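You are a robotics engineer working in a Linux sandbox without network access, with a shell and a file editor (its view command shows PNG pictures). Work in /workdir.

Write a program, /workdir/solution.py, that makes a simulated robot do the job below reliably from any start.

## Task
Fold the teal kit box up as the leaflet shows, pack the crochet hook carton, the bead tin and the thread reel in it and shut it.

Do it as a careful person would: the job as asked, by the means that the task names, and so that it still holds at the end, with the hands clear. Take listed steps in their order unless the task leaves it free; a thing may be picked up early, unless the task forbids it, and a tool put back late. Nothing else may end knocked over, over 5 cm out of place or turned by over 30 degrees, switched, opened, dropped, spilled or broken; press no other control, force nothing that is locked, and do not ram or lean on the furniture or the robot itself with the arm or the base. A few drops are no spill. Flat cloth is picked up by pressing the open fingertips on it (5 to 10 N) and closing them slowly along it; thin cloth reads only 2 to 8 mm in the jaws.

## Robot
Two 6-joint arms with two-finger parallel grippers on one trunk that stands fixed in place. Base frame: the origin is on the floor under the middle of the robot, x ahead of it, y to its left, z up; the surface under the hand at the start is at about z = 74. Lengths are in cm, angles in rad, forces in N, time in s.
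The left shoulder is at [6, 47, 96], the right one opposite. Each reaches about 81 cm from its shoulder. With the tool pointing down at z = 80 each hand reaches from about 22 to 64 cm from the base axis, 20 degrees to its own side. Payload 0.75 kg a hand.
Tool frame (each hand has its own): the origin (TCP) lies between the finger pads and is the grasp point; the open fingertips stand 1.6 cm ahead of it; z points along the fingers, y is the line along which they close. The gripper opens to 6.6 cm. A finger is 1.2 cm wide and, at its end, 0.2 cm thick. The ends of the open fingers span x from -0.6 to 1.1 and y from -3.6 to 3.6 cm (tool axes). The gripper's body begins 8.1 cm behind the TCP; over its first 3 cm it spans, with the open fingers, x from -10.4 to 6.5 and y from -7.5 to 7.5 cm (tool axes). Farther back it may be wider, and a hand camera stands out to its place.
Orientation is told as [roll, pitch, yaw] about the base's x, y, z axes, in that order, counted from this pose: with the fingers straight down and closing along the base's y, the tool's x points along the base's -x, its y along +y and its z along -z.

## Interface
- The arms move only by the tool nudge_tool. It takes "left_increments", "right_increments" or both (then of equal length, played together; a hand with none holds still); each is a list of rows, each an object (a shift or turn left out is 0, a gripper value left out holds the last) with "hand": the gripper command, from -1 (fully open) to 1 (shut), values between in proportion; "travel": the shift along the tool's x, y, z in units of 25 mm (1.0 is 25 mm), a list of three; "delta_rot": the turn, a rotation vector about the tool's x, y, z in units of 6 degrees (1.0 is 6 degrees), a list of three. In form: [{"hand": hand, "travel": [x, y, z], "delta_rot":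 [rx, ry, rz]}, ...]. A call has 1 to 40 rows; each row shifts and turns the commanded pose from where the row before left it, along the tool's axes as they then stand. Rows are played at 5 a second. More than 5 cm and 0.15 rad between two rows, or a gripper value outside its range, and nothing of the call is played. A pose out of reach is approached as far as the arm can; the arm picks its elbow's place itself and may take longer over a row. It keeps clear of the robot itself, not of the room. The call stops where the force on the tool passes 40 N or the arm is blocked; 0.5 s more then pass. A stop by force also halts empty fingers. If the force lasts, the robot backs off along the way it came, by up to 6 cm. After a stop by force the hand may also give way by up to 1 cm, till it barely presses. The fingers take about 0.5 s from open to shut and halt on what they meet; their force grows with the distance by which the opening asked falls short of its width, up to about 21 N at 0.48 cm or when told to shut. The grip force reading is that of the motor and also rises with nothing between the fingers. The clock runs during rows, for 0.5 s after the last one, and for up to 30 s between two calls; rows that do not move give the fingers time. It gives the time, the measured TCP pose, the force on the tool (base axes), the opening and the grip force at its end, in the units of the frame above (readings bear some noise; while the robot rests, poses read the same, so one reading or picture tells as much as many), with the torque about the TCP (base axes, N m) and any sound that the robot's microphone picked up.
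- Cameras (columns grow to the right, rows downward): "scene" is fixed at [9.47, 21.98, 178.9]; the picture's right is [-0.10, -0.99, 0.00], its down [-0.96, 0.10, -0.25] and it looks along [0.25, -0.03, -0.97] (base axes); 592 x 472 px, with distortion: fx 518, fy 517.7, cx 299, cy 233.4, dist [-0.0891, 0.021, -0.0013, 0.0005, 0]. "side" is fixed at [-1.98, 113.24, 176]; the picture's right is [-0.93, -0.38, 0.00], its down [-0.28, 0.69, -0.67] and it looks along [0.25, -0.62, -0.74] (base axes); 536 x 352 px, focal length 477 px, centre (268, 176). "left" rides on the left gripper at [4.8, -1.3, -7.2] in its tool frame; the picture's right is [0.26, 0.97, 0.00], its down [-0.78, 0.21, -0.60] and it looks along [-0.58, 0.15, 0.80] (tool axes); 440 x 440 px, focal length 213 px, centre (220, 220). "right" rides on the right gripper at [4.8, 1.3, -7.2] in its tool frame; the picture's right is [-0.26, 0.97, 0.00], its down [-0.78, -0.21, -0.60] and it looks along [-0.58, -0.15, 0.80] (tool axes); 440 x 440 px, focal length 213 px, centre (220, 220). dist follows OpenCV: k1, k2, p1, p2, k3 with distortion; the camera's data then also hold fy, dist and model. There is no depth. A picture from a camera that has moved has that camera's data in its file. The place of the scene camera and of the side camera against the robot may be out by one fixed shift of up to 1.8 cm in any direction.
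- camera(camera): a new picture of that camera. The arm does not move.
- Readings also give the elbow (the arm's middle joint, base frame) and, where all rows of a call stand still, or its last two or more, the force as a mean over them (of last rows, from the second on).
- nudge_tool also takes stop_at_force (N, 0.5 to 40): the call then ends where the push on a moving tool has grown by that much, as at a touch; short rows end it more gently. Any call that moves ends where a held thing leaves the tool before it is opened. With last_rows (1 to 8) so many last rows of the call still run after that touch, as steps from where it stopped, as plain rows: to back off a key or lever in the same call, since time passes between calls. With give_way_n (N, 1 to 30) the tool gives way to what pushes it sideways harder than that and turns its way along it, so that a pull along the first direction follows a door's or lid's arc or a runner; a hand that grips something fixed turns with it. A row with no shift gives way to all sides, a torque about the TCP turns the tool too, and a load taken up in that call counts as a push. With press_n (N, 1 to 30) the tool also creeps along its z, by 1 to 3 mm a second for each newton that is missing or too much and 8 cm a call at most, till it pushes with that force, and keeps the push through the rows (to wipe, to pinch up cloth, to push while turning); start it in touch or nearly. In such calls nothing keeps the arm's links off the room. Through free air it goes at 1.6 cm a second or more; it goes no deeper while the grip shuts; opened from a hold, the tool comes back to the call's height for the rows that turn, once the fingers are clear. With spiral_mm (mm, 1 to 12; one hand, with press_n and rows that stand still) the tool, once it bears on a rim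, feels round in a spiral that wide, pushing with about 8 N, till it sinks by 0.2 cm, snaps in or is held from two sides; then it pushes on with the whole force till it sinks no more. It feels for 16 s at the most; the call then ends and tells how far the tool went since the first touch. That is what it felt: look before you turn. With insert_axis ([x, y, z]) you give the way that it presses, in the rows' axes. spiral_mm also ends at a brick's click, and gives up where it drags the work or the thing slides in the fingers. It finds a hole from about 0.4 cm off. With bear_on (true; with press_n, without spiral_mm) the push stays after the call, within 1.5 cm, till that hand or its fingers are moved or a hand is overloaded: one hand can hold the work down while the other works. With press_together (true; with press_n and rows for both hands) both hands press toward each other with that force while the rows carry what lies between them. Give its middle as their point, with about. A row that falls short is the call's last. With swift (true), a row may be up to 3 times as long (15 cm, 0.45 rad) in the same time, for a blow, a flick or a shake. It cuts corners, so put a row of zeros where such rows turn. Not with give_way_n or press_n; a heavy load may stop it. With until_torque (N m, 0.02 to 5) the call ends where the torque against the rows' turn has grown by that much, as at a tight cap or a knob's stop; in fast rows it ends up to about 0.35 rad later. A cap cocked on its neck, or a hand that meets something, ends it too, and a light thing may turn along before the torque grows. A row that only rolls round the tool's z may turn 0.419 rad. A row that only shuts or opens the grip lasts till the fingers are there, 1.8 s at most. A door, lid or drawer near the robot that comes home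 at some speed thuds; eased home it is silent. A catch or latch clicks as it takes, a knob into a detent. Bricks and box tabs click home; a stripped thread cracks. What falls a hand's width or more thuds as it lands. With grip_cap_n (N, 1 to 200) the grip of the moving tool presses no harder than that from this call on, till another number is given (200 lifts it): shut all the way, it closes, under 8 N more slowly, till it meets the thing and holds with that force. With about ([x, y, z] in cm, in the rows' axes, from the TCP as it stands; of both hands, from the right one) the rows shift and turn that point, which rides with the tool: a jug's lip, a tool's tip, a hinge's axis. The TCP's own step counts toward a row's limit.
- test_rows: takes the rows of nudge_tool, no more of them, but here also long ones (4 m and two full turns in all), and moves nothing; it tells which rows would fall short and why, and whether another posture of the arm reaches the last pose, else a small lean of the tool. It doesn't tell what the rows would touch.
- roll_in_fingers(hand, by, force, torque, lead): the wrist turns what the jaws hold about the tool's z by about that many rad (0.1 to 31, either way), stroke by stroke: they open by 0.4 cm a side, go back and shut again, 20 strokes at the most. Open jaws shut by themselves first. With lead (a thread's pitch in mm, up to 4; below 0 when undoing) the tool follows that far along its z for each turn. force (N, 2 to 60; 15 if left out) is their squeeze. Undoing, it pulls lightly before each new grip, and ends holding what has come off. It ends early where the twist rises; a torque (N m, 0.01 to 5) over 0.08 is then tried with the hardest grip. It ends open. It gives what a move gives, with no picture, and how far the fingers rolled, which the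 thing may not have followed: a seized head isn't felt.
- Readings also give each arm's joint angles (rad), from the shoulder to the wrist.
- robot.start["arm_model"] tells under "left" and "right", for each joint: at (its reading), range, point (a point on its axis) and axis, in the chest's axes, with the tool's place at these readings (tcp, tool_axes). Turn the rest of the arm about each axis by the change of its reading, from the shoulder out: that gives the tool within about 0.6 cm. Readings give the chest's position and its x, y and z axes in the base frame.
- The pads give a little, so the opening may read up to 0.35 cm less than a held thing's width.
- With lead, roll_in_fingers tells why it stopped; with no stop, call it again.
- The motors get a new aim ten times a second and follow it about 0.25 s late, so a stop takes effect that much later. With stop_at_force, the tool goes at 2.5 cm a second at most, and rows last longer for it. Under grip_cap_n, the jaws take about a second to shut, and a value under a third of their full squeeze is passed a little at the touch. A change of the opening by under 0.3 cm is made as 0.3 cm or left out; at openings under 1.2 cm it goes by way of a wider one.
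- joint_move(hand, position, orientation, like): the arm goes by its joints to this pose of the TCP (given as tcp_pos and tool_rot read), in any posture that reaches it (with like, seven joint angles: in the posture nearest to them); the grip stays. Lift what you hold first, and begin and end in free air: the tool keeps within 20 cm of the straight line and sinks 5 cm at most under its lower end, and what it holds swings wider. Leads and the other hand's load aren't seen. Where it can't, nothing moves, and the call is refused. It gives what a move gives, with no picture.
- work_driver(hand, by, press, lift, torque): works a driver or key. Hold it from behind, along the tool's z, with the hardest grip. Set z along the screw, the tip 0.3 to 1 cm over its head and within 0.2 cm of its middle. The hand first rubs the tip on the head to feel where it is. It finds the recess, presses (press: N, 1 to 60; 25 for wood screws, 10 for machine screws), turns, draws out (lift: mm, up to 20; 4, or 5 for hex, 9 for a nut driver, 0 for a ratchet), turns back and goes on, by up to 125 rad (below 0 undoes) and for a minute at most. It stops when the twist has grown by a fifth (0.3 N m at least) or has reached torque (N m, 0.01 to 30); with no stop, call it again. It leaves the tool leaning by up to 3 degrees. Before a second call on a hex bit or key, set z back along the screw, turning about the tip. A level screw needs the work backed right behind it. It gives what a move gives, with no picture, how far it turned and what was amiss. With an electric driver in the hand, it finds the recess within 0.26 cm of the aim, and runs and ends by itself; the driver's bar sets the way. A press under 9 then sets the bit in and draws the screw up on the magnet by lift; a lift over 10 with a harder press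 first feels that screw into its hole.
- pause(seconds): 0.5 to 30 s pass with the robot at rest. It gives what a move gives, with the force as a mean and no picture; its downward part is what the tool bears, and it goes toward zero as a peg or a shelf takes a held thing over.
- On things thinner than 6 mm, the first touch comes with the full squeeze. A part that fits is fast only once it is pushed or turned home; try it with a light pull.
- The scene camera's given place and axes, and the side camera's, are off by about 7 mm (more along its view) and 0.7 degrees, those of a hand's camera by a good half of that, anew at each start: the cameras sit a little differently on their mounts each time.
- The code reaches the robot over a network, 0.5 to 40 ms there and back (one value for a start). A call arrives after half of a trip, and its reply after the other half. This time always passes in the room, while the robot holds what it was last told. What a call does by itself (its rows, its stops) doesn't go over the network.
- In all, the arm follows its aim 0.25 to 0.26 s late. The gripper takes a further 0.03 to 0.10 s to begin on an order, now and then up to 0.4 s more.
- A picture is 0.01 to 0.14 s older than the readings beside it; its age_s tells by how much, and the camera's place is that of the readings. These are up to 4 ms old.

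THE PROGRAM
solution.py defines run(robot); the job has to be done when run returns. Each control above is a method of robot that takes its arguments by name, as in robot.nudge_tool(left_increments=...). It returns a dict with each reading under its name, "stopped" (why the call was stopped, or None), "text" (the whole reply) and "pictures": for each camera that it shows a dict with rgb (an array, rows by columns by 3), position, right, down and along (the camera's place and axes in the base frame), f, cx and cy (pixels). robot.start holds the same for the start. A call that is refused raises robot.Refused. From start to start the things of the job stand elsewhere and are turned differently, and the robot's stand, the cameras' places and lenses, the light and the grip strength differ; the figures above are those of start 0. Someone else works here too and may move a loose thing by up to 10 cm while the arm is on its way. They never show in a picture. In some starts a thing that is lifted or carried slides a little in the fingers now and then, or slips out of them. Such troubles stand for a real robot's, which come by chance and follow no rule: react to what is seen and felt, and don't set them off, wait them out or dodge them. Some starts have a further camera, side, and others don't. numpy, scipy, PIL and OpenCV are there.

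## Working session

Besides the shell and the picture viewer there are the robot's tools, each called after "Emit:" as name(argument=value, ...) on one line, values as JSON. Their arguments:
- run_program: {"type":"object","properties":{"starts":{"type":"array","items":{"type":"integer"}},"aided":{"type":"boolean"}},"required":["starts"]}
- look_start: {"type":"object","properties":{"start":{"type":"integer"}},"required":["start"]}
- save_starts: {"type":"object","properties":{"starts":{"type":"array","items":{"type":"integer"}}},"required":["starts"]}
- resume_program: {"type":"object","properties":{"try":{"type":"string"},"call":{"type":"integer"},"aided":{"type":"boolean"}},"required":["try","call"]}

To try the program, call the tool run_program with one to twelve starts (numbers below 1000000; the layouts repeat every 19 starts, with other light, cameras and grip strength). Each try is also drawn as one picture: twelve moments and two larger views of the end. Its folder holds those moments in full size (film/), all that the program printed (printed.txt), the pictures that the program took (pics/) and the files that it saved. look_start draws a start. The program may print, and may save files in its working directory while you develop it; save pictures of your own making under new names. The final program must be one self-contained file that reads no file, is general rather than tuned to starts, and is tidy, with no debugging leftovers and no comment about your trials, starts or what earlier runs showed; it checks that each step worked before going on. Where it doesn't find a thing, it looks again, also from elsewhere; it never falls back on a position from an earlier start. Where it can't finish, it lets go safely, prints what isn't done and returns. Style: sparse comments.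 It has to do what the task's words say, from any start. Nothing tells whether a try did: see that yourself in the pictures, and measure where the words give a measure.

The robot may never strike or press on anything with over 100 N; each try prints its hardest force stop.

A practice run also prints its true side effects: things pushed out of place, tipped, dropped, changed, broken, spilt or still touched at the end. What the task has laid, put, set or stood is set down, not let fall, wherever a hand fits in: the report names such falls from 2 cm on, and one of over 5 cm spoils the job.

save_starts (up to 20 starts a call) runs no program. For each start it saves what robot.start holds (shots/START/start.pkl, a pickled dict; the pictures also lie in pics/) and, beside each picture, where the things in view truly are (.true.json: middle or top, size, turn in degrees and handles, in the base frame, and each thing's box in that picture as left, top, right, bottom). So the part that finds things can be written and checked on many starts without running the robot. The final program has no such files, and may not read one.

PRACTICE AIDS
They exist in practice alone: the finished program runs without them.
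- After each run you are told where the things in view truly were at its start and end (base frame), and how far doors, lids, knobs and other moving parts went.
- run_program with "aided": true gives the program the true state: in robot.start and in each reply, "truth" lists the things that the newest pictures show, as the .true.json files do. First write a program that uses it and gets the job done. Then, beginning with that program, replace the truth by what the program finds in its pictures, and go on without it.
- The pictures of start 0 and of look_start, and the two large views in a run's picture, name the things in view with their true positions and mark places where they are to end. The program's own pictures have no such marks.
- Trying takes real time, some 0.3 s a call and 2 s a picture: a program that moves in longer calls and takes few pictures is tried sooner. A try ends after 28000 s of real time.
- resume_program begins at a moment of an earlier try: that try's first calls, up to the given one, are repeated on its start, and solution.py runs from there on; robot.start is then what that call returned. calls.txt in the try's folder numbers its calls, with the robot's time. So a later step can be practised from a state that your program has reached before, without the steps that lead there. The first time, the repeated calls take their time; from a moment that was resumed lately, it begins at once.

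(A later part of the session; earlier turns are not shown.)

View /workdir/runs/098_start162/film.png

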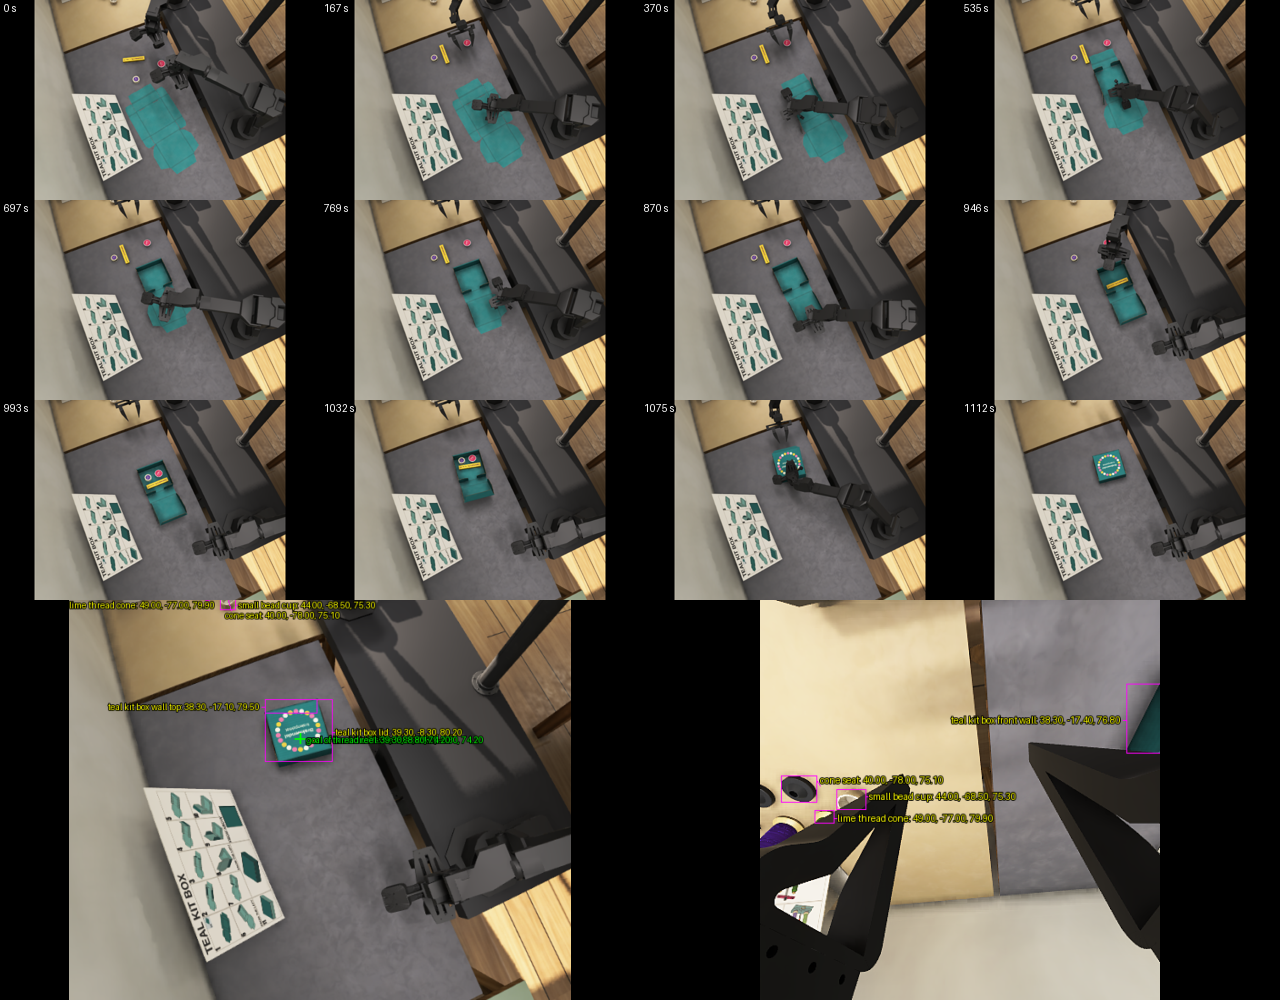

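```bash
cd /workdir && wc -l src/*.py && cat src/h_job.py
```

```text
  164 src/a_geom.py
  194 src/b_model.py
  256 src/c_track.py
  107 src/d_items.py
  216 src/e_hands.py
  378 src/f_bench.py
  462 src/g_fold.py
  121 src/h_job.py
 1898 total
# ---------------------------------------------------------------- the job

PACKED = {'carton': (0, 3.5), 'tin': (-3.8, -2), 'reel': (3.8, -2.2)}


class Job(Folder):
    def make_room(self):
        self.clear_way(FOLDING_PLACE)

    def fold_sides(self):
        box = self.box
        if max(box['near side'], box['far side']) < 10 and (box['x'] > 42.5 or self.crease('near side').pitch > 10):
            self.watch()
            self.drag_blank(FOLDING_PLACE + (2, 0))
        for name in sorted(('near side', 'far side'), reverse=box.point(-8.6, 1)[0] > 30):
            self.fold_flap(name, 86, FOLDING_PLACE)

    def crease_inner_wall(self):
        self.fold_flap('inner', 20.5, FOLDING_PLACE)

    def make_room_in_front(self):
        self.clear_way(PACKING_PLACE)

    def fold_wings(self):
        self.slide_box(PACKING_PLACE, 1)
        self.fold_flap('far wing', 89.5, PACKING_PLACE, 1.4)
        # farther out, so that the press on the near wing falls on the table and the hand clears the robot
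        place = PACKING_PLACE + (2.6, 0)
        self.slide_box(place, 1)
        self.fold_flap('near wing', 89.5, place, 1.4)

    def fold_lid_flap(self):
        # no farther than need be: its spring holds the lid shut
        self.fold_flap('flap', 72, PACKING_PLACE, 2.6)

    def place_of(self, name):
        return Spot(self.box.point(*PACKED[name])[:2], self.box['yaw'])

    def is_packed(self, name):
        """Whether a thing was set down in its place, clear of where the flap and the wings come down."""
        spot, place = self.things[name], self.place_of(name)
        off = np.abs((spot.xy - place.xy) @ about(UP, place.heading)[:2, :2])
        if name not in self.set_down:
            return False
        if name == 'carton':
            return (off < (.7, 1.3)).all() and abs(sin(spot.heading - place.heading)) < .18
        return (off < 1.2).all()

    def put_in(self, name):
        if self.reach('right', self.things[name].xy) > 61 and self.grip('right', name, self.place_of(name))[0] < -1.5:
            spot = self.spot_at_hand(name, WORKING_ROOM[1:2], self.others(name))
            if spot:
                self.carry('right', name, spot)
        self.carry('right', name, self.place_of(name), in_box=True)

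    def pack(self):
        failed = []
        for _ in range(8):
            self.hands.stow('left')
            self.box.jostle(.5, 1.5)
            self.inspect('right', 0, 0)
            if np.linalg.norm(self.box.point(0, 0)[:2] - PACKING_PLACE) > 4 or abs(self.box['yaw']) > 12:
                self.slide_box(PACKING_PLACE, 2)
                continue
            unseen = set(PACKED) - self.note_things(self.hands.picture('right'), PACKED, .2)
            if all(map(self.is_packed, PACKED)):
                for name in unseen:
                    self.look_closely('right', name)
            loose = [name for name in PACKED if not self.is_packed(name)]
            if not loose:
                return
            name = min(loose, key=lambda name: failed.count(name) // 2)
            try:
                self.put_in(name)
            except Setback:
                failed.append(name)
                self.let_go()
        raise Setback('the things are not all in the box')

    STEPS = (('find the blank', Bench.calibrate), ('make room', make_room), ('fold the sides', fold_sides),
             ('crease the inner wall', crease_inner_wall), ('make room in front', make_room_in_front),
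             ('fold the front ears', Folder.fold_front_ears), ('lock the front wall', Folder.fold_front),
             ('fold the back ears', Folder.fold_back_ears), ('fold the wings', fold_wings), ('fold the flap', fold_lid_flap),
             ('raise the back wall', Folder.crease_back), ('pack the things', pack), ('shut the lid', Folder.shut))

    def let_go(self):
        """Opens both hands where they are and lifts them clear."""
        hands = self.hands
        hands.pressing.clear()
        for hand in SHOULDER:
            try:
                here = hands.pose(hand)._replace(gap=min(OPEN, hands.gap(hand) + 1.5))
                hands.move(hand, here, here, raised(hand, here, 10), cap=200)
            except (Setback, hands.robot.Refused):
                hands.resync(hand)

    def attempt(self, step):
        for tries_left in range(4, -1, -1):
            try:
                return step(self)
            except (Setback, self.hands.robot.Refused) as trouble:
                if not tries_left:
                    raise Failure(trouble)
                self.let_go()

    def work(self):
        for n, (_, step) in enumerate(self.STEPS):
            try:
                self.attempt(step)
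            except Failure as trouble:
                print(f'Stopped, as {trouble}. Not done: {", ".join(name for name, _ in self.STEPS[n:])}.')
                self.let_go()
                break
        try:
            self.stow_both()
        except (Setback, self.hands.robot.Refused) as trouble:
            print(f'The hands are not stowed: {trouble}.')


def run(robot):
    Job(robot).work()
```

```bash
cd /workdir && cat mk.py && cat pv.py && ls runs/098_start162/pics | tail -40
```

```text
#!/usr/bin/env python3
"""./mk.py final | ./mk.py [last=K] [resume=RUN first=K] [extra=file.py]"""
import sys,glob,pickle
src=''.join(open(f).read().rstrip('\n')+'\n\n\n' for f in sorted(glob.glob('/workdir/src/[a-z]_*.py'))).rstrip('\n')+'\n'
if sys.argv[1:]!=['final']:
    o=dict(a.split('=') for a in sys.argv[1:]); extra=open(o.pop('extra')).read() if 'extra' in o else ''
    o={k:int(v) if v.isdigit() and k!='resume' else v for k,v in o.items()}
    src+=open('/workdir/dev.py').read().replace('#OPTS','DEV.update(%r)'%o)+extra
    if 'resume' in o: print('resume at',[(f.split('/')[-2],pickle.load(open(f,'rb')).get(o['first'],[None])[0]) for f in sorted(glob.glob('/workdir/runs/%s/marks.pkl'%o['resume']))])
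compile(src,'solution.py','exec'); open('/workdir/solution.py','w').write(src); print(src.count('\n'),'lines')
"""pv.py RUN FIRSTCALL LASTCALL [cols] [scale] [camera]: montage of the program's pictures -> /tmp/m.png"""
import glob,os,sys,cv2,numpy as np
d='runs/'+sys.argv[1]; lo,hi=int(sys.argv[2]),int(sys.argv[3])
cols=int(sys.argv[4]) if len(sys.argv)>4 else 5; sc=float(sys.argv[5]) if len(sys.argv)>5 else .8
only=sys.argv[6] if len(sys.argv)>6 else ''
cams=[l.split() for l in open(d+'/calls.txt') if 'camera' in l]
fs=sorted(glob.glob(d+'/pics/*.png'),key=lambda f:int(os.path.basename(f).split('_')[0]))
fs=[f for f in fs if not os.path.basename(f).startswith('000')]
ims=[]
for c,f in zip(cams,fs):
    if lo<=int(c[0])<=hi and only in os.path.basename(f):
        im=cv2.imread(f)
        if 'scene' in f: im=im[16:456,76:516]
        im=cv2.resize(im,None,fx=sc,fy=sc)
        cv2.putText(im,f'{c[0]} t={c[1]} {os.path.basename(f)[:-4]}',(4,16),0,.5,(0,255,255),1)
        ims.append(im)
print(len(ims))
while len(ims)%cols: ims.append(ims[0]*0)
cv2.imwrite('/tmp/m.png',np.vstack([np.hstack(ims[i:i+cols]) for i in range(0,len(ims),cols)]))
638_right.json
638_right.png
639_right.json
639_right.png
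641_scene.json
641_scene.png
642_right.json
642_right.png
646_scene.json
646_scene.png
647_left.json
647_left.png
655_scene.json
655_scene.png
656_right.json
656_right.png
660_scene.json
660_scene.png
661_right.json
661_right.png
665_scene.json
665_scene.png
666_right.json
666_right.png
670_scene.json
670_scene.png
671_left.json
671_left.png
679_scene.json
679_scene.png
680_right.json
680_right.png
688_scene.json
688_scene.png
689_right.json
689_right.png
694_scene.json
694_scene.png
695_right.json
695_right.png
```

```bash
cd /workdir && grep -n "def " src/g_fold.py && sed -n '/def crease_back/,$p' src/g_fold.py
```

```text
10:def on_front(wall, bend, along):
16:def on_lid(wall, lid, along, off=0.0, flap=0.0, down=0.0):
25:    def angle(self, name):
28:    def crease(self, name):
31:        def reach(crease):
39:    def land(self, crease, depth, roll, over, force):
48:    def skim(self, crease, place, roll, force):
61:    def squeeze(self, crease, place, roll, force, least, cap):
70:    def let_spring(self, crease, place, roll, force):
76:    def lever_up(self, name):
100:    def overbend(self, name, gap):
110:    def fold_flap(self, name, least, place, gap=1.6):
132:    def hold_down(self, u, v, lean, spin=0, bearing=0):
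138:    def twist_ear(self, end):
143:        def pose(wall, fold, flip, lean, gap=None):
150:        def turn(last, *grip):
154:        def ease(plan):
174:    def fold_front_ears(self):
197:    def crease_front(self):
202:        def at(wall, bend, gap=None):
217:    def roll_front_over(self, crease):
221:        def astride(wall, bend, along, low):
236:    def press_home(self):
256:    def fold_front(self):
286:    def from_outside(self):
289:    def bear_on_front(self):
296:    def leave_front(self):
300:    def sweep_ear(self, end):
305:        def at(fold, h=3.2):
312:    def fold_back_ears(self):
333:    def crease_back(self):
343:        def at(wall, gap=None):
359:    def lid_is_lifted(self):
362:    def bring_lid_over(self):
367:        def behind(wall, lid, along, lean=55):
381:    def on_top(self, lid, u=0, v=1):
386:    def tuck_flap(self):
390:        def beside(lid, out, below):
410:    def leave_lid(self):
414:    def lower_lid(self):
436:    def press_lid(self):
444:    def check_lid(self):
452:    def shut(self):
453:        def ajar():
    def crease_back(self):
        """Raises the lid by its flap so that the back wall keeps a bend."""
        box, hands = self.box, self.hands
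        self.slide_box(PACKING_PLACE, 2)
        hands.stow('left')
        self.bear_on_front()
        box.jostle()
        self.inspect('left', 0, 22)
        crease, first = Crease('left', box.point(0, 0), box.direction(0, 1), 20), box['back']

        def at(wall, gap=None):
            return crease.middle(on_lid(wall, box['lid'], 16.25, 0, box['flap'], 2.6), min(.8 * wall, 42), gap)

        hands.travel('left', shifted(at(first, 3.5), 4 * UP))
        hands.move('left', at(first))
        hands.move('left', at(first, 0), cap=14)
        hands.move('left', *map(at, np.linspace(first, 65, 8)), *[at(65)] * 6, *map(at, np.linspace(65, 20, 4)))
        hands.move('left', at(20, 4), at(20, 4), shifted(at(20, 4), 6 * UP), cap=200)
        self.leave_front()
        box.jostle()
        box.guess({'back': (14, 8), 'lid': (4, 6), 'flap': (box['flap'], 5)})
        self.watch()
        self.inspect('left', 0, 20, 'right', folds=['back'])
        if not self.lid_is_lifted():
            raise Setback('the back wall does not stay up')

    def lid_is_lifted(self):
        return self.box['back'] + .75 * self.box['lid'] >= 10

    def bring_lid_over(self):
        """Carries the lid over from behind. Returns whether its wings have entered the box."""
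        box, hands = self.box, self.hands
        crease = Crease('left', box.point(0, 0), box.direction(0, 1))

        def behind(wall, lid, along, lean=55):
            return crease.middle(on_lid(wall, lid, along, .2), -lean, 0)

        # the wall must stand before the lid is bent, or the wings land on the back ears
        bent = np.clip(box['lid'], 18, 55)
        hands.travel('left', behind(5, 0, 21, 42))
        hands.move('left', behind(5, 0, 17, 42), behind(10, 0, 15.3, 44), behind(25, 0, 15.3, 48), behind(40, 8, 14),
                   behind(50, 14, 10), behind(58, 10, 4), *[behind(wall, 0, -.7) for wall in (66, 78, 88)], step=1.2)
        hands.move('left', behind(88, bent, .3), behind(89, bent + 5, 2), behind(90, min(bent + 18, 58), 4.5),
                   *[behind(90, max(bent, 52), 8)] * 2, step=.8)
        if np.linalg.norm(hands.pose('left').p - hands.aim['left'].p) > 1.1:
            return False
        return hands.move('left', self.on_top(56), self.on_top(58), step=.7, tries=1)

    def on_top(self, lid, u=0, v=1):
        """The shut left fingers on the lid, over (u, v)."""
        crease = Crease('left', self.box.point(u, 0), self.box.direction(0, 1))
        return crease.middle((v, 5.55 + (8.45 - v) * cos(lid) / sin(lid)), -55, 0)

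    def tuck_flap(self):
        """Lowers the lid while the right fingertips steer its flap in behind the front wall."""
        box, hands = self.box, self.hands

        def beside(lid, out, below):
            v, h = on_lid(90, lid, 16.25 + out, -below)
            return tip_at(box.point(0, v - .15, h), self.from_outside(), 4, x=-.3)

        hands.move('right', beside(65, 6, 5), beside(65, 5, 3.2))
        hands.move('left', self.on_top(65), step=.5)
        box.jostle(.7, 2)
        if not self.look('right', guesses=[{'back': (90, 2), 'lid': (65, 4), 'flap': (78, 6)}]) or box['back'] < 80:
            return
        # the finger goes straight down, as it would drag the box along if it slid
        u, v, h = (hands.tip('left') - box.point(0, 0)) @ about(UP, box['yaw'])
        lid = np.clip(np.degrees(np.arctan2(8.45 - v, h - 5.55)), 62, 67)
        hands.move('right', beside(lid, 2, 3.2), beside(lid, -1.5, 2.9), step=.7)
        stages = ((69, -1.5, 2.8), (72, -1.35, 2.7), (75, -1.1, 2.45), (78, -.8, 2.05), (80, -.5, 1.7))
        hands.go({'left': [self.on_top(stage[0], u, v) for stage in stages], 'right': [beside(*stage) for stage in stages]})
        entered = hands.pose('left').p[2] - hands.aim['left'].p[2] < .8
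        hands.move('right', beside(80, 2.8, 1), beside(70, 7, 1.2))
        if entered:
            hands.move('left', self.on_top(85, u, v), self.on_top(89, u, v), step=.5)

    def leave_lid(self):
        here = self.hands.aim['left']
        self.hands.move('left', *[shifted(here, self.box.direction(0, v, h)) for v, h in ((0, 1.5), (4, 10), (12, 12))])

    def lower_lid(self):
        box, hands = self.box, self.hands
        if box['back'] < 80 or box['lid'] < 50:
            if not self.lid_is_lifted():
                self.crease_back()
            self.bear_on_front()
            box.jostle()
            self.inspect('left', 0, 15)
            entered = self.bring_lid_over()
            if not entered:
                self.leave_lid()
            self.leave_front()
        else:
            hands.travel('right', tip_at(box.point(0, -14, 8), self.from_outside(), 4))
            hands.travel('left', self.on_top(min(box['lid'], 63) - 10))
            hands.move('left', self.on_top(60), step=.5)
            entered = True
        if entered:
            self.tuck_flap()
            self.leave_lid()
        self.check_lid()

    def press_lid(self):
        point = self.box.point(0, -4.5, 5.15)
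        touch = tip_at(point, leaning('left', point, 25), OPEN)
        self.hands.travel('left', shifted(touch, 3.5 * UP))
        self.hands.move('left', touch, *[touch._replace(force=-6 * UP)] * 3, step=.5)
        self.let_up('left', 5)
        self.check_lid()

    def check_lid(self):
        self.hands.stow('left')
        self.watch()
        self.check(('right',), 0, -4, guesses=[{'back': (88, 2), 'lid': (90, 6), 'flap': (86, 4)},
                                              {'back': (88, 3), 'lid': (62, 8), 'flap': (77, 8)},
                                              {'back': (16, 7), 'lid': (7, 7), 'flap': (78, 7)},
                                              {'back': (45, 12), 'lid': (36, 12), 'flap': (77, 8)}])

    def shut(self):
        def ajar():
            return 180 - self.box['back'] - self.box['lid']

        self.check_lid()
        if ajar() > 14:
            self.lower_lid()
        if ajar() <= 14:
            self.press_lid()
        if ajar() > 7:
            raise Setback('the lid does not stay shut')
```

```bash
cd /workdir && cat src/f_bench.py
```

```text
# ---------------------------------------------------------------- finding and moving things on the bench

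FOLDING_PLACE, PACKING_PLACE = vec(39.5, 19), vec(38.5, -1.5)
WORKING_ROOM = [PACKING_PLACE + np.array([(u0, v0), (u1, v0), (u1, 20), (u0, 20)])
                for u0, u1, v0 in ((-9, 9, -20), (-20, 12, -9), (0, 12.5, -13.5), (1.5, 7.5, -32))]
END = {-1: 'near', 1: 'far'}


def glide(box, goal):
    """The box's centre and turn along a slide that ends square at the goal."""
    start = vec(box['x'], box['y'])
    return [(vec(*start + (goal - start) * k, TABLE), about(UP, box['yaw'] * (1 - k))) for k in np.linspace(0, 1, 7)]


def footprints(box, poses):
    """For each panel, its corners over the table in all of the box's poses."""
    return [np.vstack([points @ R.T + centre for centre, R in poses])[:, :2] for points in box.corners()]


def survey_poses(hand, box, seed, count=7):
    """Poses that show the blank from many sides, the most upright one first."""
    random, poses = np.random.RandomState(seed), []
    for _ in range(6000):
        tip = vec(*random.uniform((30, box['y'] - 24, TABLE + 9), (46, box['y'] + 22, TABLE + 16)))
        pose = tip_at(tip, leaning(hand, tip, *random.uniform((0, -170, -110), (50, 170, 110))), OPEN)
        sight = unit(box.point(0, 0) - pose.p - pose.R @ vec(4.8, 0, -7.2))
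        in_view = sight @ pose.R @ vec(-.5, 0, .87) > .87 and sight[2] < -.5
        if in_view and 28 < (pose.p - 9 * pose.R[:, 2])[0] < 45 and margin(hand, [pose]) > .8:
            poses.append(pose)
            if len(poses) == 80:
                break
    if len(poses) < count:
        raise Failure(f'the {hand} hand cannot get a view of the blank')
    joints = np.array([inverse(hand, pose.p, pose.R) for pose in poses]) * (2, 2, 2, 1, 1.5, .5)
    chosen = [int(np.argmin([pose.R[2, 2] + .1 * abs(q[5]) for pose, q in zip(poses, joints)]))]
    while len(chosen) < count:
        chosen.append(int(np.linalg.norm(joints[:, None] - joints[chosen], axis=2).min(1).argmax()))
    return [poses[k] for k in chosen]


def viewpoints(hand, spot, distance):
    for lean, spin, bearing in ((5, 0, 0), (20, 70, -40), (20, -70, 40), (25, 0, 0), (35, 60, 20), (35, -60, -20), (45, 0, 0),
                                (25, 0, 60)):
        R = leaning(hand, spot, lean, spin, bearing)
        pose = tip_at(spot - distance * R[:, 2], R, OPEN)
        if margin(hand, [pose]) > 0 and pose.p[0] > 21.5:
            yield pose


class Bench:
    """Keeps track of the box and the things, and moves them about."""

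    def __init__(self, robot):
        self.box = Tracker()
        self.hands = Hands(robot, self.box)
        self.things, self.set_down, self.surveys = {}, set(), 0
        for hand in SHOULDER:
            data, pose = robot.start['pictures'][hand], self.hands.read(hand)
            axes = np.array([data['right'], data['down'], data['along']])
            self.box.mounts[hand] = pose.R.T @ (data['position'] - pose.p), axes @ pose.R

    def stow_both(self):
        for hand in SHOULDER:
            self.hands.stow(hand)

    def find_blank(self):
        """Searches for the flat blank with the scene camera and, failing that, with each hand's."""
        box, hands = self.box, self.hands
        self.stow_both()
        scene = picture = hands.picture('scene')
        for hand in (None, *SHOULDER):
            box.restart(FOLDING_PLACE)
            if hand:
                hands.travel(hand, next(viewpoints(hand, box.point(0, 0), 28)), height=16)
                picture = hands.picture(hand)
                hands.stow(hand)
            box.search(picture, range(-80, 81, 4))
            if box.observe(picture) and (picture is scene or box.observe(scene)):
                return
        raise Setback('the flat blank cannot be seen')

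    def calibrate(self):
        """Finds the flat blank and learns from many views of it how each arm and camera errs."""
        box, hands = self.box, self.hands
        self.find_blank()
        self.surveys += 1
        for hand in SHOULDER:
            pictures = []
            for pose in survey_poses(hand, box, self.surveys):
                hands.travel(hand, pose, height=14)
                pictures.append(hands.picture(hand))
            hands.stow(hand)
            box.fit_fingertips(hand, pictures)
            fingers = np.uint8(np.median([picture.known for picture in pictures], 0) < .5)
            hands.clear[hand] = np.float32(1 - fingers)
            for picture in pictures:
                picture.known *= hands.clear[hand]
            if sum(box.observe(picture) for picture in pictures) < len(pictures) - 1:
                raise Setback('the views of the blank do not agree')
        for camera in ('scene', *SHOULDER):
            box.settle(camera)

    def watch(self, y=None):
        """Posts the right hand in front of the box, clear of the left, for its camera to look on."""
        point = vec(38, (self.box['y'] if y is None else y) - 35, TABLE + 16)
        poses = [tip_at(point, about(UP, 90) @ frame(vec(sin(lean), 0, -cos(lean)), vec(0, 1, 0)), OPEN) for lean in (50, 40, 30)]
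        self.hands.park('right', next((pose for pose in poses if margin('right', [pose]) > 0), poses[-1]))

    def look(self, *hands, guesses=()):
        """Measures the box with the scene camera and these hands' cameras, from where they are.

        Each guess gives angles and spreads for some folds; the one that fits best holds.
        """
        box, pictures = self.box, [self.hands.picture(camera) for camera in ('scene', *hands)]
        for picture in pictures:
            picture.hide([(vec(*xy, TABLE + 1), KINDS[name].width / 2 + .5)
                          for name, spot in self.things.items() for xy in spine(name, spot)], *box.eye(picture))
        for doubtful in (False, True):
            fits = []
            for guess in guesses or [{}]:
                box.guess(guess)
                trial = deepcopy(box)
                if doubtful:
                    trial.doubt()
                if trial.observe(*pictures):
                    fits.append(trial)
            if fits:
                best = min(fits, key=lambda fit: fit.cost)
                box.state, box.P = best.state, best.P
                return True
        return False

    def inspect(self, hand, u, v, *others, folds=(), guesses=()):
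        """Measures the box from over (u, v) till the folds are known; looks for it afresh if it has moved."""
        box = self.box
        for _ in range(2):
            for pose in list(viewpoints(hand, box.point(u, v, 2), max(18, box.height() + 3)))[:3]:
                self.hands.travel(hand, pose)
                if self.look(hand, *others, guesses=guesses) and all(box.spread(name) < 4.5 for name in folds):
                    return
            self.stow_both()
            box.search(self.hands.picture('scene'), range(-40, 41, 4))
            self.look(guesses=guesses)
        raise Setback('the box does not look as it should')

    def check(self, hands, u, v, *folds, guesses=()):
        """Measures the box after it was handled, and moves the first of the hands for that only if need be."""
        self.box.jostle()
        seen = self.look(*hands, guesses=guesses)
        if not seen and hands[0] == 'left':
            self.shed_card()
        if not seen or any(self.box.spread(name) > 4 for name in folds):
            self.inspect(hands[0], u, v, *hands[1:], folds=folds, guesses=() if seen else guesses)

    def carries_card(self):
        """Whether the card has caught on a left finger: the hand's camera then sees it rise with the hand."""
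        hands, here = self.hands, self.hands.aim['left']
        before = hands.picture('left').largest_patch()
        if hands.tip('left')[2] > TABLE + 12 or before.mean() < .1:
            return False
        rose = hands.move('left', *[shifted(here, 4 * UP)] * 2, tries=1)
        change = before ^ hands.picture('left').largest_patch()
        hands.move('left', here)
        return rose and change.sum() < .03 * before.sum()

    def shed_card(self):
        """Presses a fingertip on which the card has caught back onto the table, till the card stays there."""
        hands, here, forces = self.hands, self.hands.aim['left'], [20, 23, 26]
        while self.carries_card():
            if not forces:
                raise Setback('the box has caught on a finger')
            touch = shifted(here, (TABLE + CARD - hands.tip('left')[2]) * UP)
            hands.move('left', touch, *[touch._replace(force=-forces.pop(0) * UP)] * 3, step=1)
            hands.move('left', touch, here, step=1)

    def let_up(self, hand, by=8):
        touch = self.hands.aim[hand]._replace(force=np.zeros(3))
        self.hands.move(hand, touch, shifted(touch, by * UP))

    def drag_blank(self, goal):
        """Draws the flat blank to a place under both fingertips."""
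        box, hands = self.box, self.hands
        point = box.point(-1, 4, CARD)
        touch = tip_at(point, leaning('left', point, 12), OPEN)
        pressing = touch._replace(force=-14 * UP)
        hands.travel('left', shifted(touch, 1.2 * UP))
        hands.move('left', touch, pressing, shifted(pressing, vec(*goal, TABLE) - box.point(0, 0)), step=1)
        self.let_up('left')
        box.guess({'x': (goal[0], 3), 'y': (goal[1], 3), 'yaw': (box['yaw'], 6)})
        self.check(('left', 'right'), 0, 0)

    def slide_box(self, goal, within=.8):
        """Takes the box by a standing side, slides it to a place and squares it."""
        box, hands = self.box, self.hands
        end = -1 if box['near side'] > 60 else 1
        for _ in range(4):
            if np.linalg.norm((box['x'], box['y']) - goal) < within and abs(box['yaw']) < 3 * within:
                return
            self.watch(min(box['y'], goal[1]))

            def way(pitch):
                return [Crease('left', centre + R @ vec(8.6 * end, 4, 0), R @ vec(end, 0, 0), pitch, sign).middle((0, 3.5), 0)
                        for centre, R in glide(box, goal)]

            sign = Crease('left', box.point(8.6 * end, 4), box.direction(end, 0)).sign
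            path = way(next((pitch for pitch in (0, 10, 20) if margin('left', way(pitch)) > 0), 30))
            pinch = shifted(path[0], box.direction(4.4 * end * cos(box[END[end] + ' side']), 0, -.2))
            hands.travel('left', shifted(pinch, 3.7 * UP)._replace(gap=4))
            hands.move('left', pinch)
            hands.move('left', pinch._replace(gap=0))
            hands.move('left', *path, step=1.5, turn=3.5)
            free = path[-1]._replace(gap=OPEN)
            hands.move('left', free, free, free, shifted(free, 6 * UP))
            box.guess({'x': (goal[0], 1.5), 'y': (goal[1], 1.5), 'yaw': (0, 5)})
            box.loosen(END[end] + ' side', 3)
            self.check(('left', 'right'), 0, 3)
        raise Setback('the box does not slide to its place')

    def note_things(self, picture, names=KINDS, misfit=.3):
        """Takes down where a picture shows the things. Returns the names of those it shows."""
        shown = set()
        for name in names:
            before = self.things[name].xy if name in self.things else PACKING_PLACE
            seen = [(m + np.linalg.norm(spot.xy - before) / 150, spot)
                    for m, spot in sightings(name, picture, self.box.eye(picture)) if m < misfit]
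            if seen:
                self.things[name] = min(seen, key=lambda sighting: sighting[0])[1]
                shown.add(name)
        return shown

    def find_things(self, names=KINDS):
        """Looks over the table, from more places if need be, till all the things named are seen."""
        self.stow_both()
        missing = set(names) - self.note_things(self.hands.picture('scene'), names, .35)
        for hand, x, y in (('right', 42, -12), ('right', 50, -24), ('right', 34, -26), ('right', 38, 2), ('left', 46, 8)):
            for pose in list(viewpoints(hand, vec(x, y, TABLE), 24))[:bool(missing)]:
                self.hands.stow('left' if hand == 'right' else 'right')
                self.hands.travel(hand, pose, height=16)
                missing -= self.note_things(self.hands.picture(hand), missing)
        if missing:
            raise Setback(f'the {" and the ".join(missing)} cannot be seen')

    def look_closely(self, hand, name):
        # less strictly at last, for a thing that leans on another
        for misfit in (.2, .2, .45):
            for pose in list(viewpoints(hand, vec(*self.things[name].xy, TABLE + 1), 12))[:3]:
                before = self.things[name].xy
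                self.hands.travel(hand, pose)
                if self.note_things(self.hands.picture(hand), [name], misfit):
                    if np.linalg.norm(self.things[name].xy - before) < 4:
                        return
                    break
            else:
                self.find_things([name])
        raise Setback(f'the {name} cannot be seen from close by')

    def others(self, name):
        return [(other, spot) for other, spot in self.things.items() if other != name]

    def grip(self, hand, name, there):
        return grips(hand, name, self.things[name], there, Relief(self.box, self.others(name)))

    def box_has_moved(self):
        seen = deepcopy(self.box)
        seen.search(self.hands.picture('scene'), range(-20, 21, 4))
        return np.linalg.norm(seen.point(0, 0) - self.box.point(0, 0)) > 2

    def carry(self, hand, name, there, in_box=False):
        """Takes a thing where it is seen to be and sets it down at a spot."""
        hands, width = self.hands, KINDS[name].width
        self.set_down.discard(name)
        hands.stow('left' if hand == 'right' else 'right')
        self.look_closely(hand, name)
        here = self.things[name]
        score, taking, setting = self.grip(hand, name, there)
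        if score < -5:
            raise Setback(f'the {hand} hand cannot take the {name}')
        over = 7.6 if self.box['near side'] > 20 and (in_box or here.xy[1] > self.box['y'] - 15) else 3.5
        grasp = tip_at(vec(*here.xy, TABLE + .55), taking, min(OPEN, width + 2))
        hands.travel(hand, shifted(grasp, 3 * UP))
        hands.move(hand, grasp, step=1)
        hands.move(hand, grasp._replace(gap=0), cap=12)
        grasp, gripped = grasp._replace(gap=None), hands.gap(hand)
        put = tip_at(vec(*there.xy, hands.tip(hand)[2] + CARD * in_box - .1), setting)
        lifted, above, load = shifted(grasp, over * UP), shifted(put, over * UP), underside(name, here, grasp)

        def held():
            return hands.gap(hand) > gripped - .6 and any(abs(gripped - across + .1) < .45 for across in (width, THICKNESS))

        def bring():
            if not hands.move(hand, lifted, *swing_load(hand, lifted, above, load, over), turn=7, tries=1):
                return False
            if not held() or in_box and self.box_has_moved():
                return False
            low = shifted(put, 2.5 * UP)
            return hands.move(hand, low, low, tries=1) and hands.pose(hand).p[2] < low.p[2] + 1.5

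        arrived = held() and bring()
        if arrived and held():
            hands.trim(hand)
            hands.move(hand, put, step=.8)
            self.things[name] = there
        elif held():
            high = raised(hand, hands.aim[hand], over + 2)
            hands.move(hand, high, *swing_load(hand, high, lifted, load, over), grasp, step=1.5)
        delivered = arrived and held()
        end = hands.aim[hand]._replace(gap=min(OPEN, max(hands.gap(hand), width) + 1))
        hands.move(hand, end, cap=200)
        hands.move(hand, shifted(end, max(0, TABLE + 9 - end.p[2]) * UP), step=1.5)
        if not delivered:
            raise Setback(f'the {name} was not brought to its place')
        self.set_down.add(name)

    def free_spot(self, name, areas, others, cost, berth=2.5):
        """The cheapest spot on the table that is clear of the areas and a berth from the other things, or None."""
        plan, radius = Plan(), KINDS[name].width / 2
        distances, options = plan.distances(areas), []
        for xy in Plan((34, -28), (59, 0), 1).xy.reshape(-1, 2):
            for heading in (0, 90) if name == 'carton' else (0,):
                points = spine(name, Spot(xy, heading))
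                if (points - radius > (31, -31.1)).all() and (points[:, 0] < np.where(points[:, 1] < -14, 58.5, 52)).all():
                    clear = distances[tuple(plan.cells(points).T)].min() - radius
                    apart = min([room(points, *other) - radius for other in others], default=9)
                    if clear > .5 and apart > berth:
                        options.append((cost(xy) + 30 * max(1.5 - clear, 3.5 - apart, 0), Spot(xy, heading)))
        return min(options, key=lambda option: option[0])[1] if options else None

    def spot_at_hand(self, name, areas, others, berth=2.5):
        def cost(xy):
            return np.linalg.norm(xy - self.things[name].xy) + 5 * max(self.reach('right', xy) - 57, 0)

        return self.free_spot(name, areas, others, cost, berth)

    def clear_way(self, goal):
        """Sets aside what lies where the box is to slide, where the hands are to work, or too far for the right hand."""
        box, plan = self.box, Plan()
        poses = glide(box, goal)
        areas = footprints(box, poses) + WORKING_ROOM
        if box['near side'] < 10:
            areas += footprints(box, [(centre, poses[0][1]) for centre, _ in poses])
        distances, wanted = plan.distances(areas), {}

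        def claims(name):
            return [(other, spot) for other, spot in wanted.items() if other != name and spot]

        def in_way(name, farthest, slack=0.0):
            points = spine(name, self.things[name])
            space = min([distances[tuple(plan.cells(points).T)].min() - .3] + [room(points, *claim) - 3 for claim in claims(name)])
            return space + slack < KINDS[name].width / 2 or self.reach('right', self.things[name].xy) > farthest

        def set_aside(name, farthest, berth):
            others = self.others(name) + claims(name)
            if self.reach('right', self.things[name].xy) > 66.5:
                spot = self.free_spot(name, footprints(box, poses[:1]), others,
                                      lambda xy: max(self.reach(hand, xy) for hand in SHOULDER), berth)
                if spot:
                    self.carry('left', name, spot)
            spot = in_way(name, farthest) and self.spot_at_hand(name, areas, others, berth)
            if spot:
                self.carry('right', name, spot)
                wanted.pop(name, None)
            return spot

        self.find_things()
        for name in ('carton', 'tin', 'reel') * 4:
            if not set_aside(name, 61, 2.5) and not wanted and in_way(name, 66.5):
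                wanted[name] = self.spot_at_hand(name, areas, [])
        wanted.clear()
        for name in KINDS:
            set_aside(name, 66.5, 1)
        if any(in_way(name, 66.5, 1.2) for name in KINDS):
            raise Setback('there is no room to set the things aside')

    @staticmethod
    def reach(hand, xy):
        return np.linalg.norm(xy - SHOULDER[hand][:2])
```

```bash
cd /workdir && python3 pv.py 098_start162 606 665 6 0.7
```

```text
21
```

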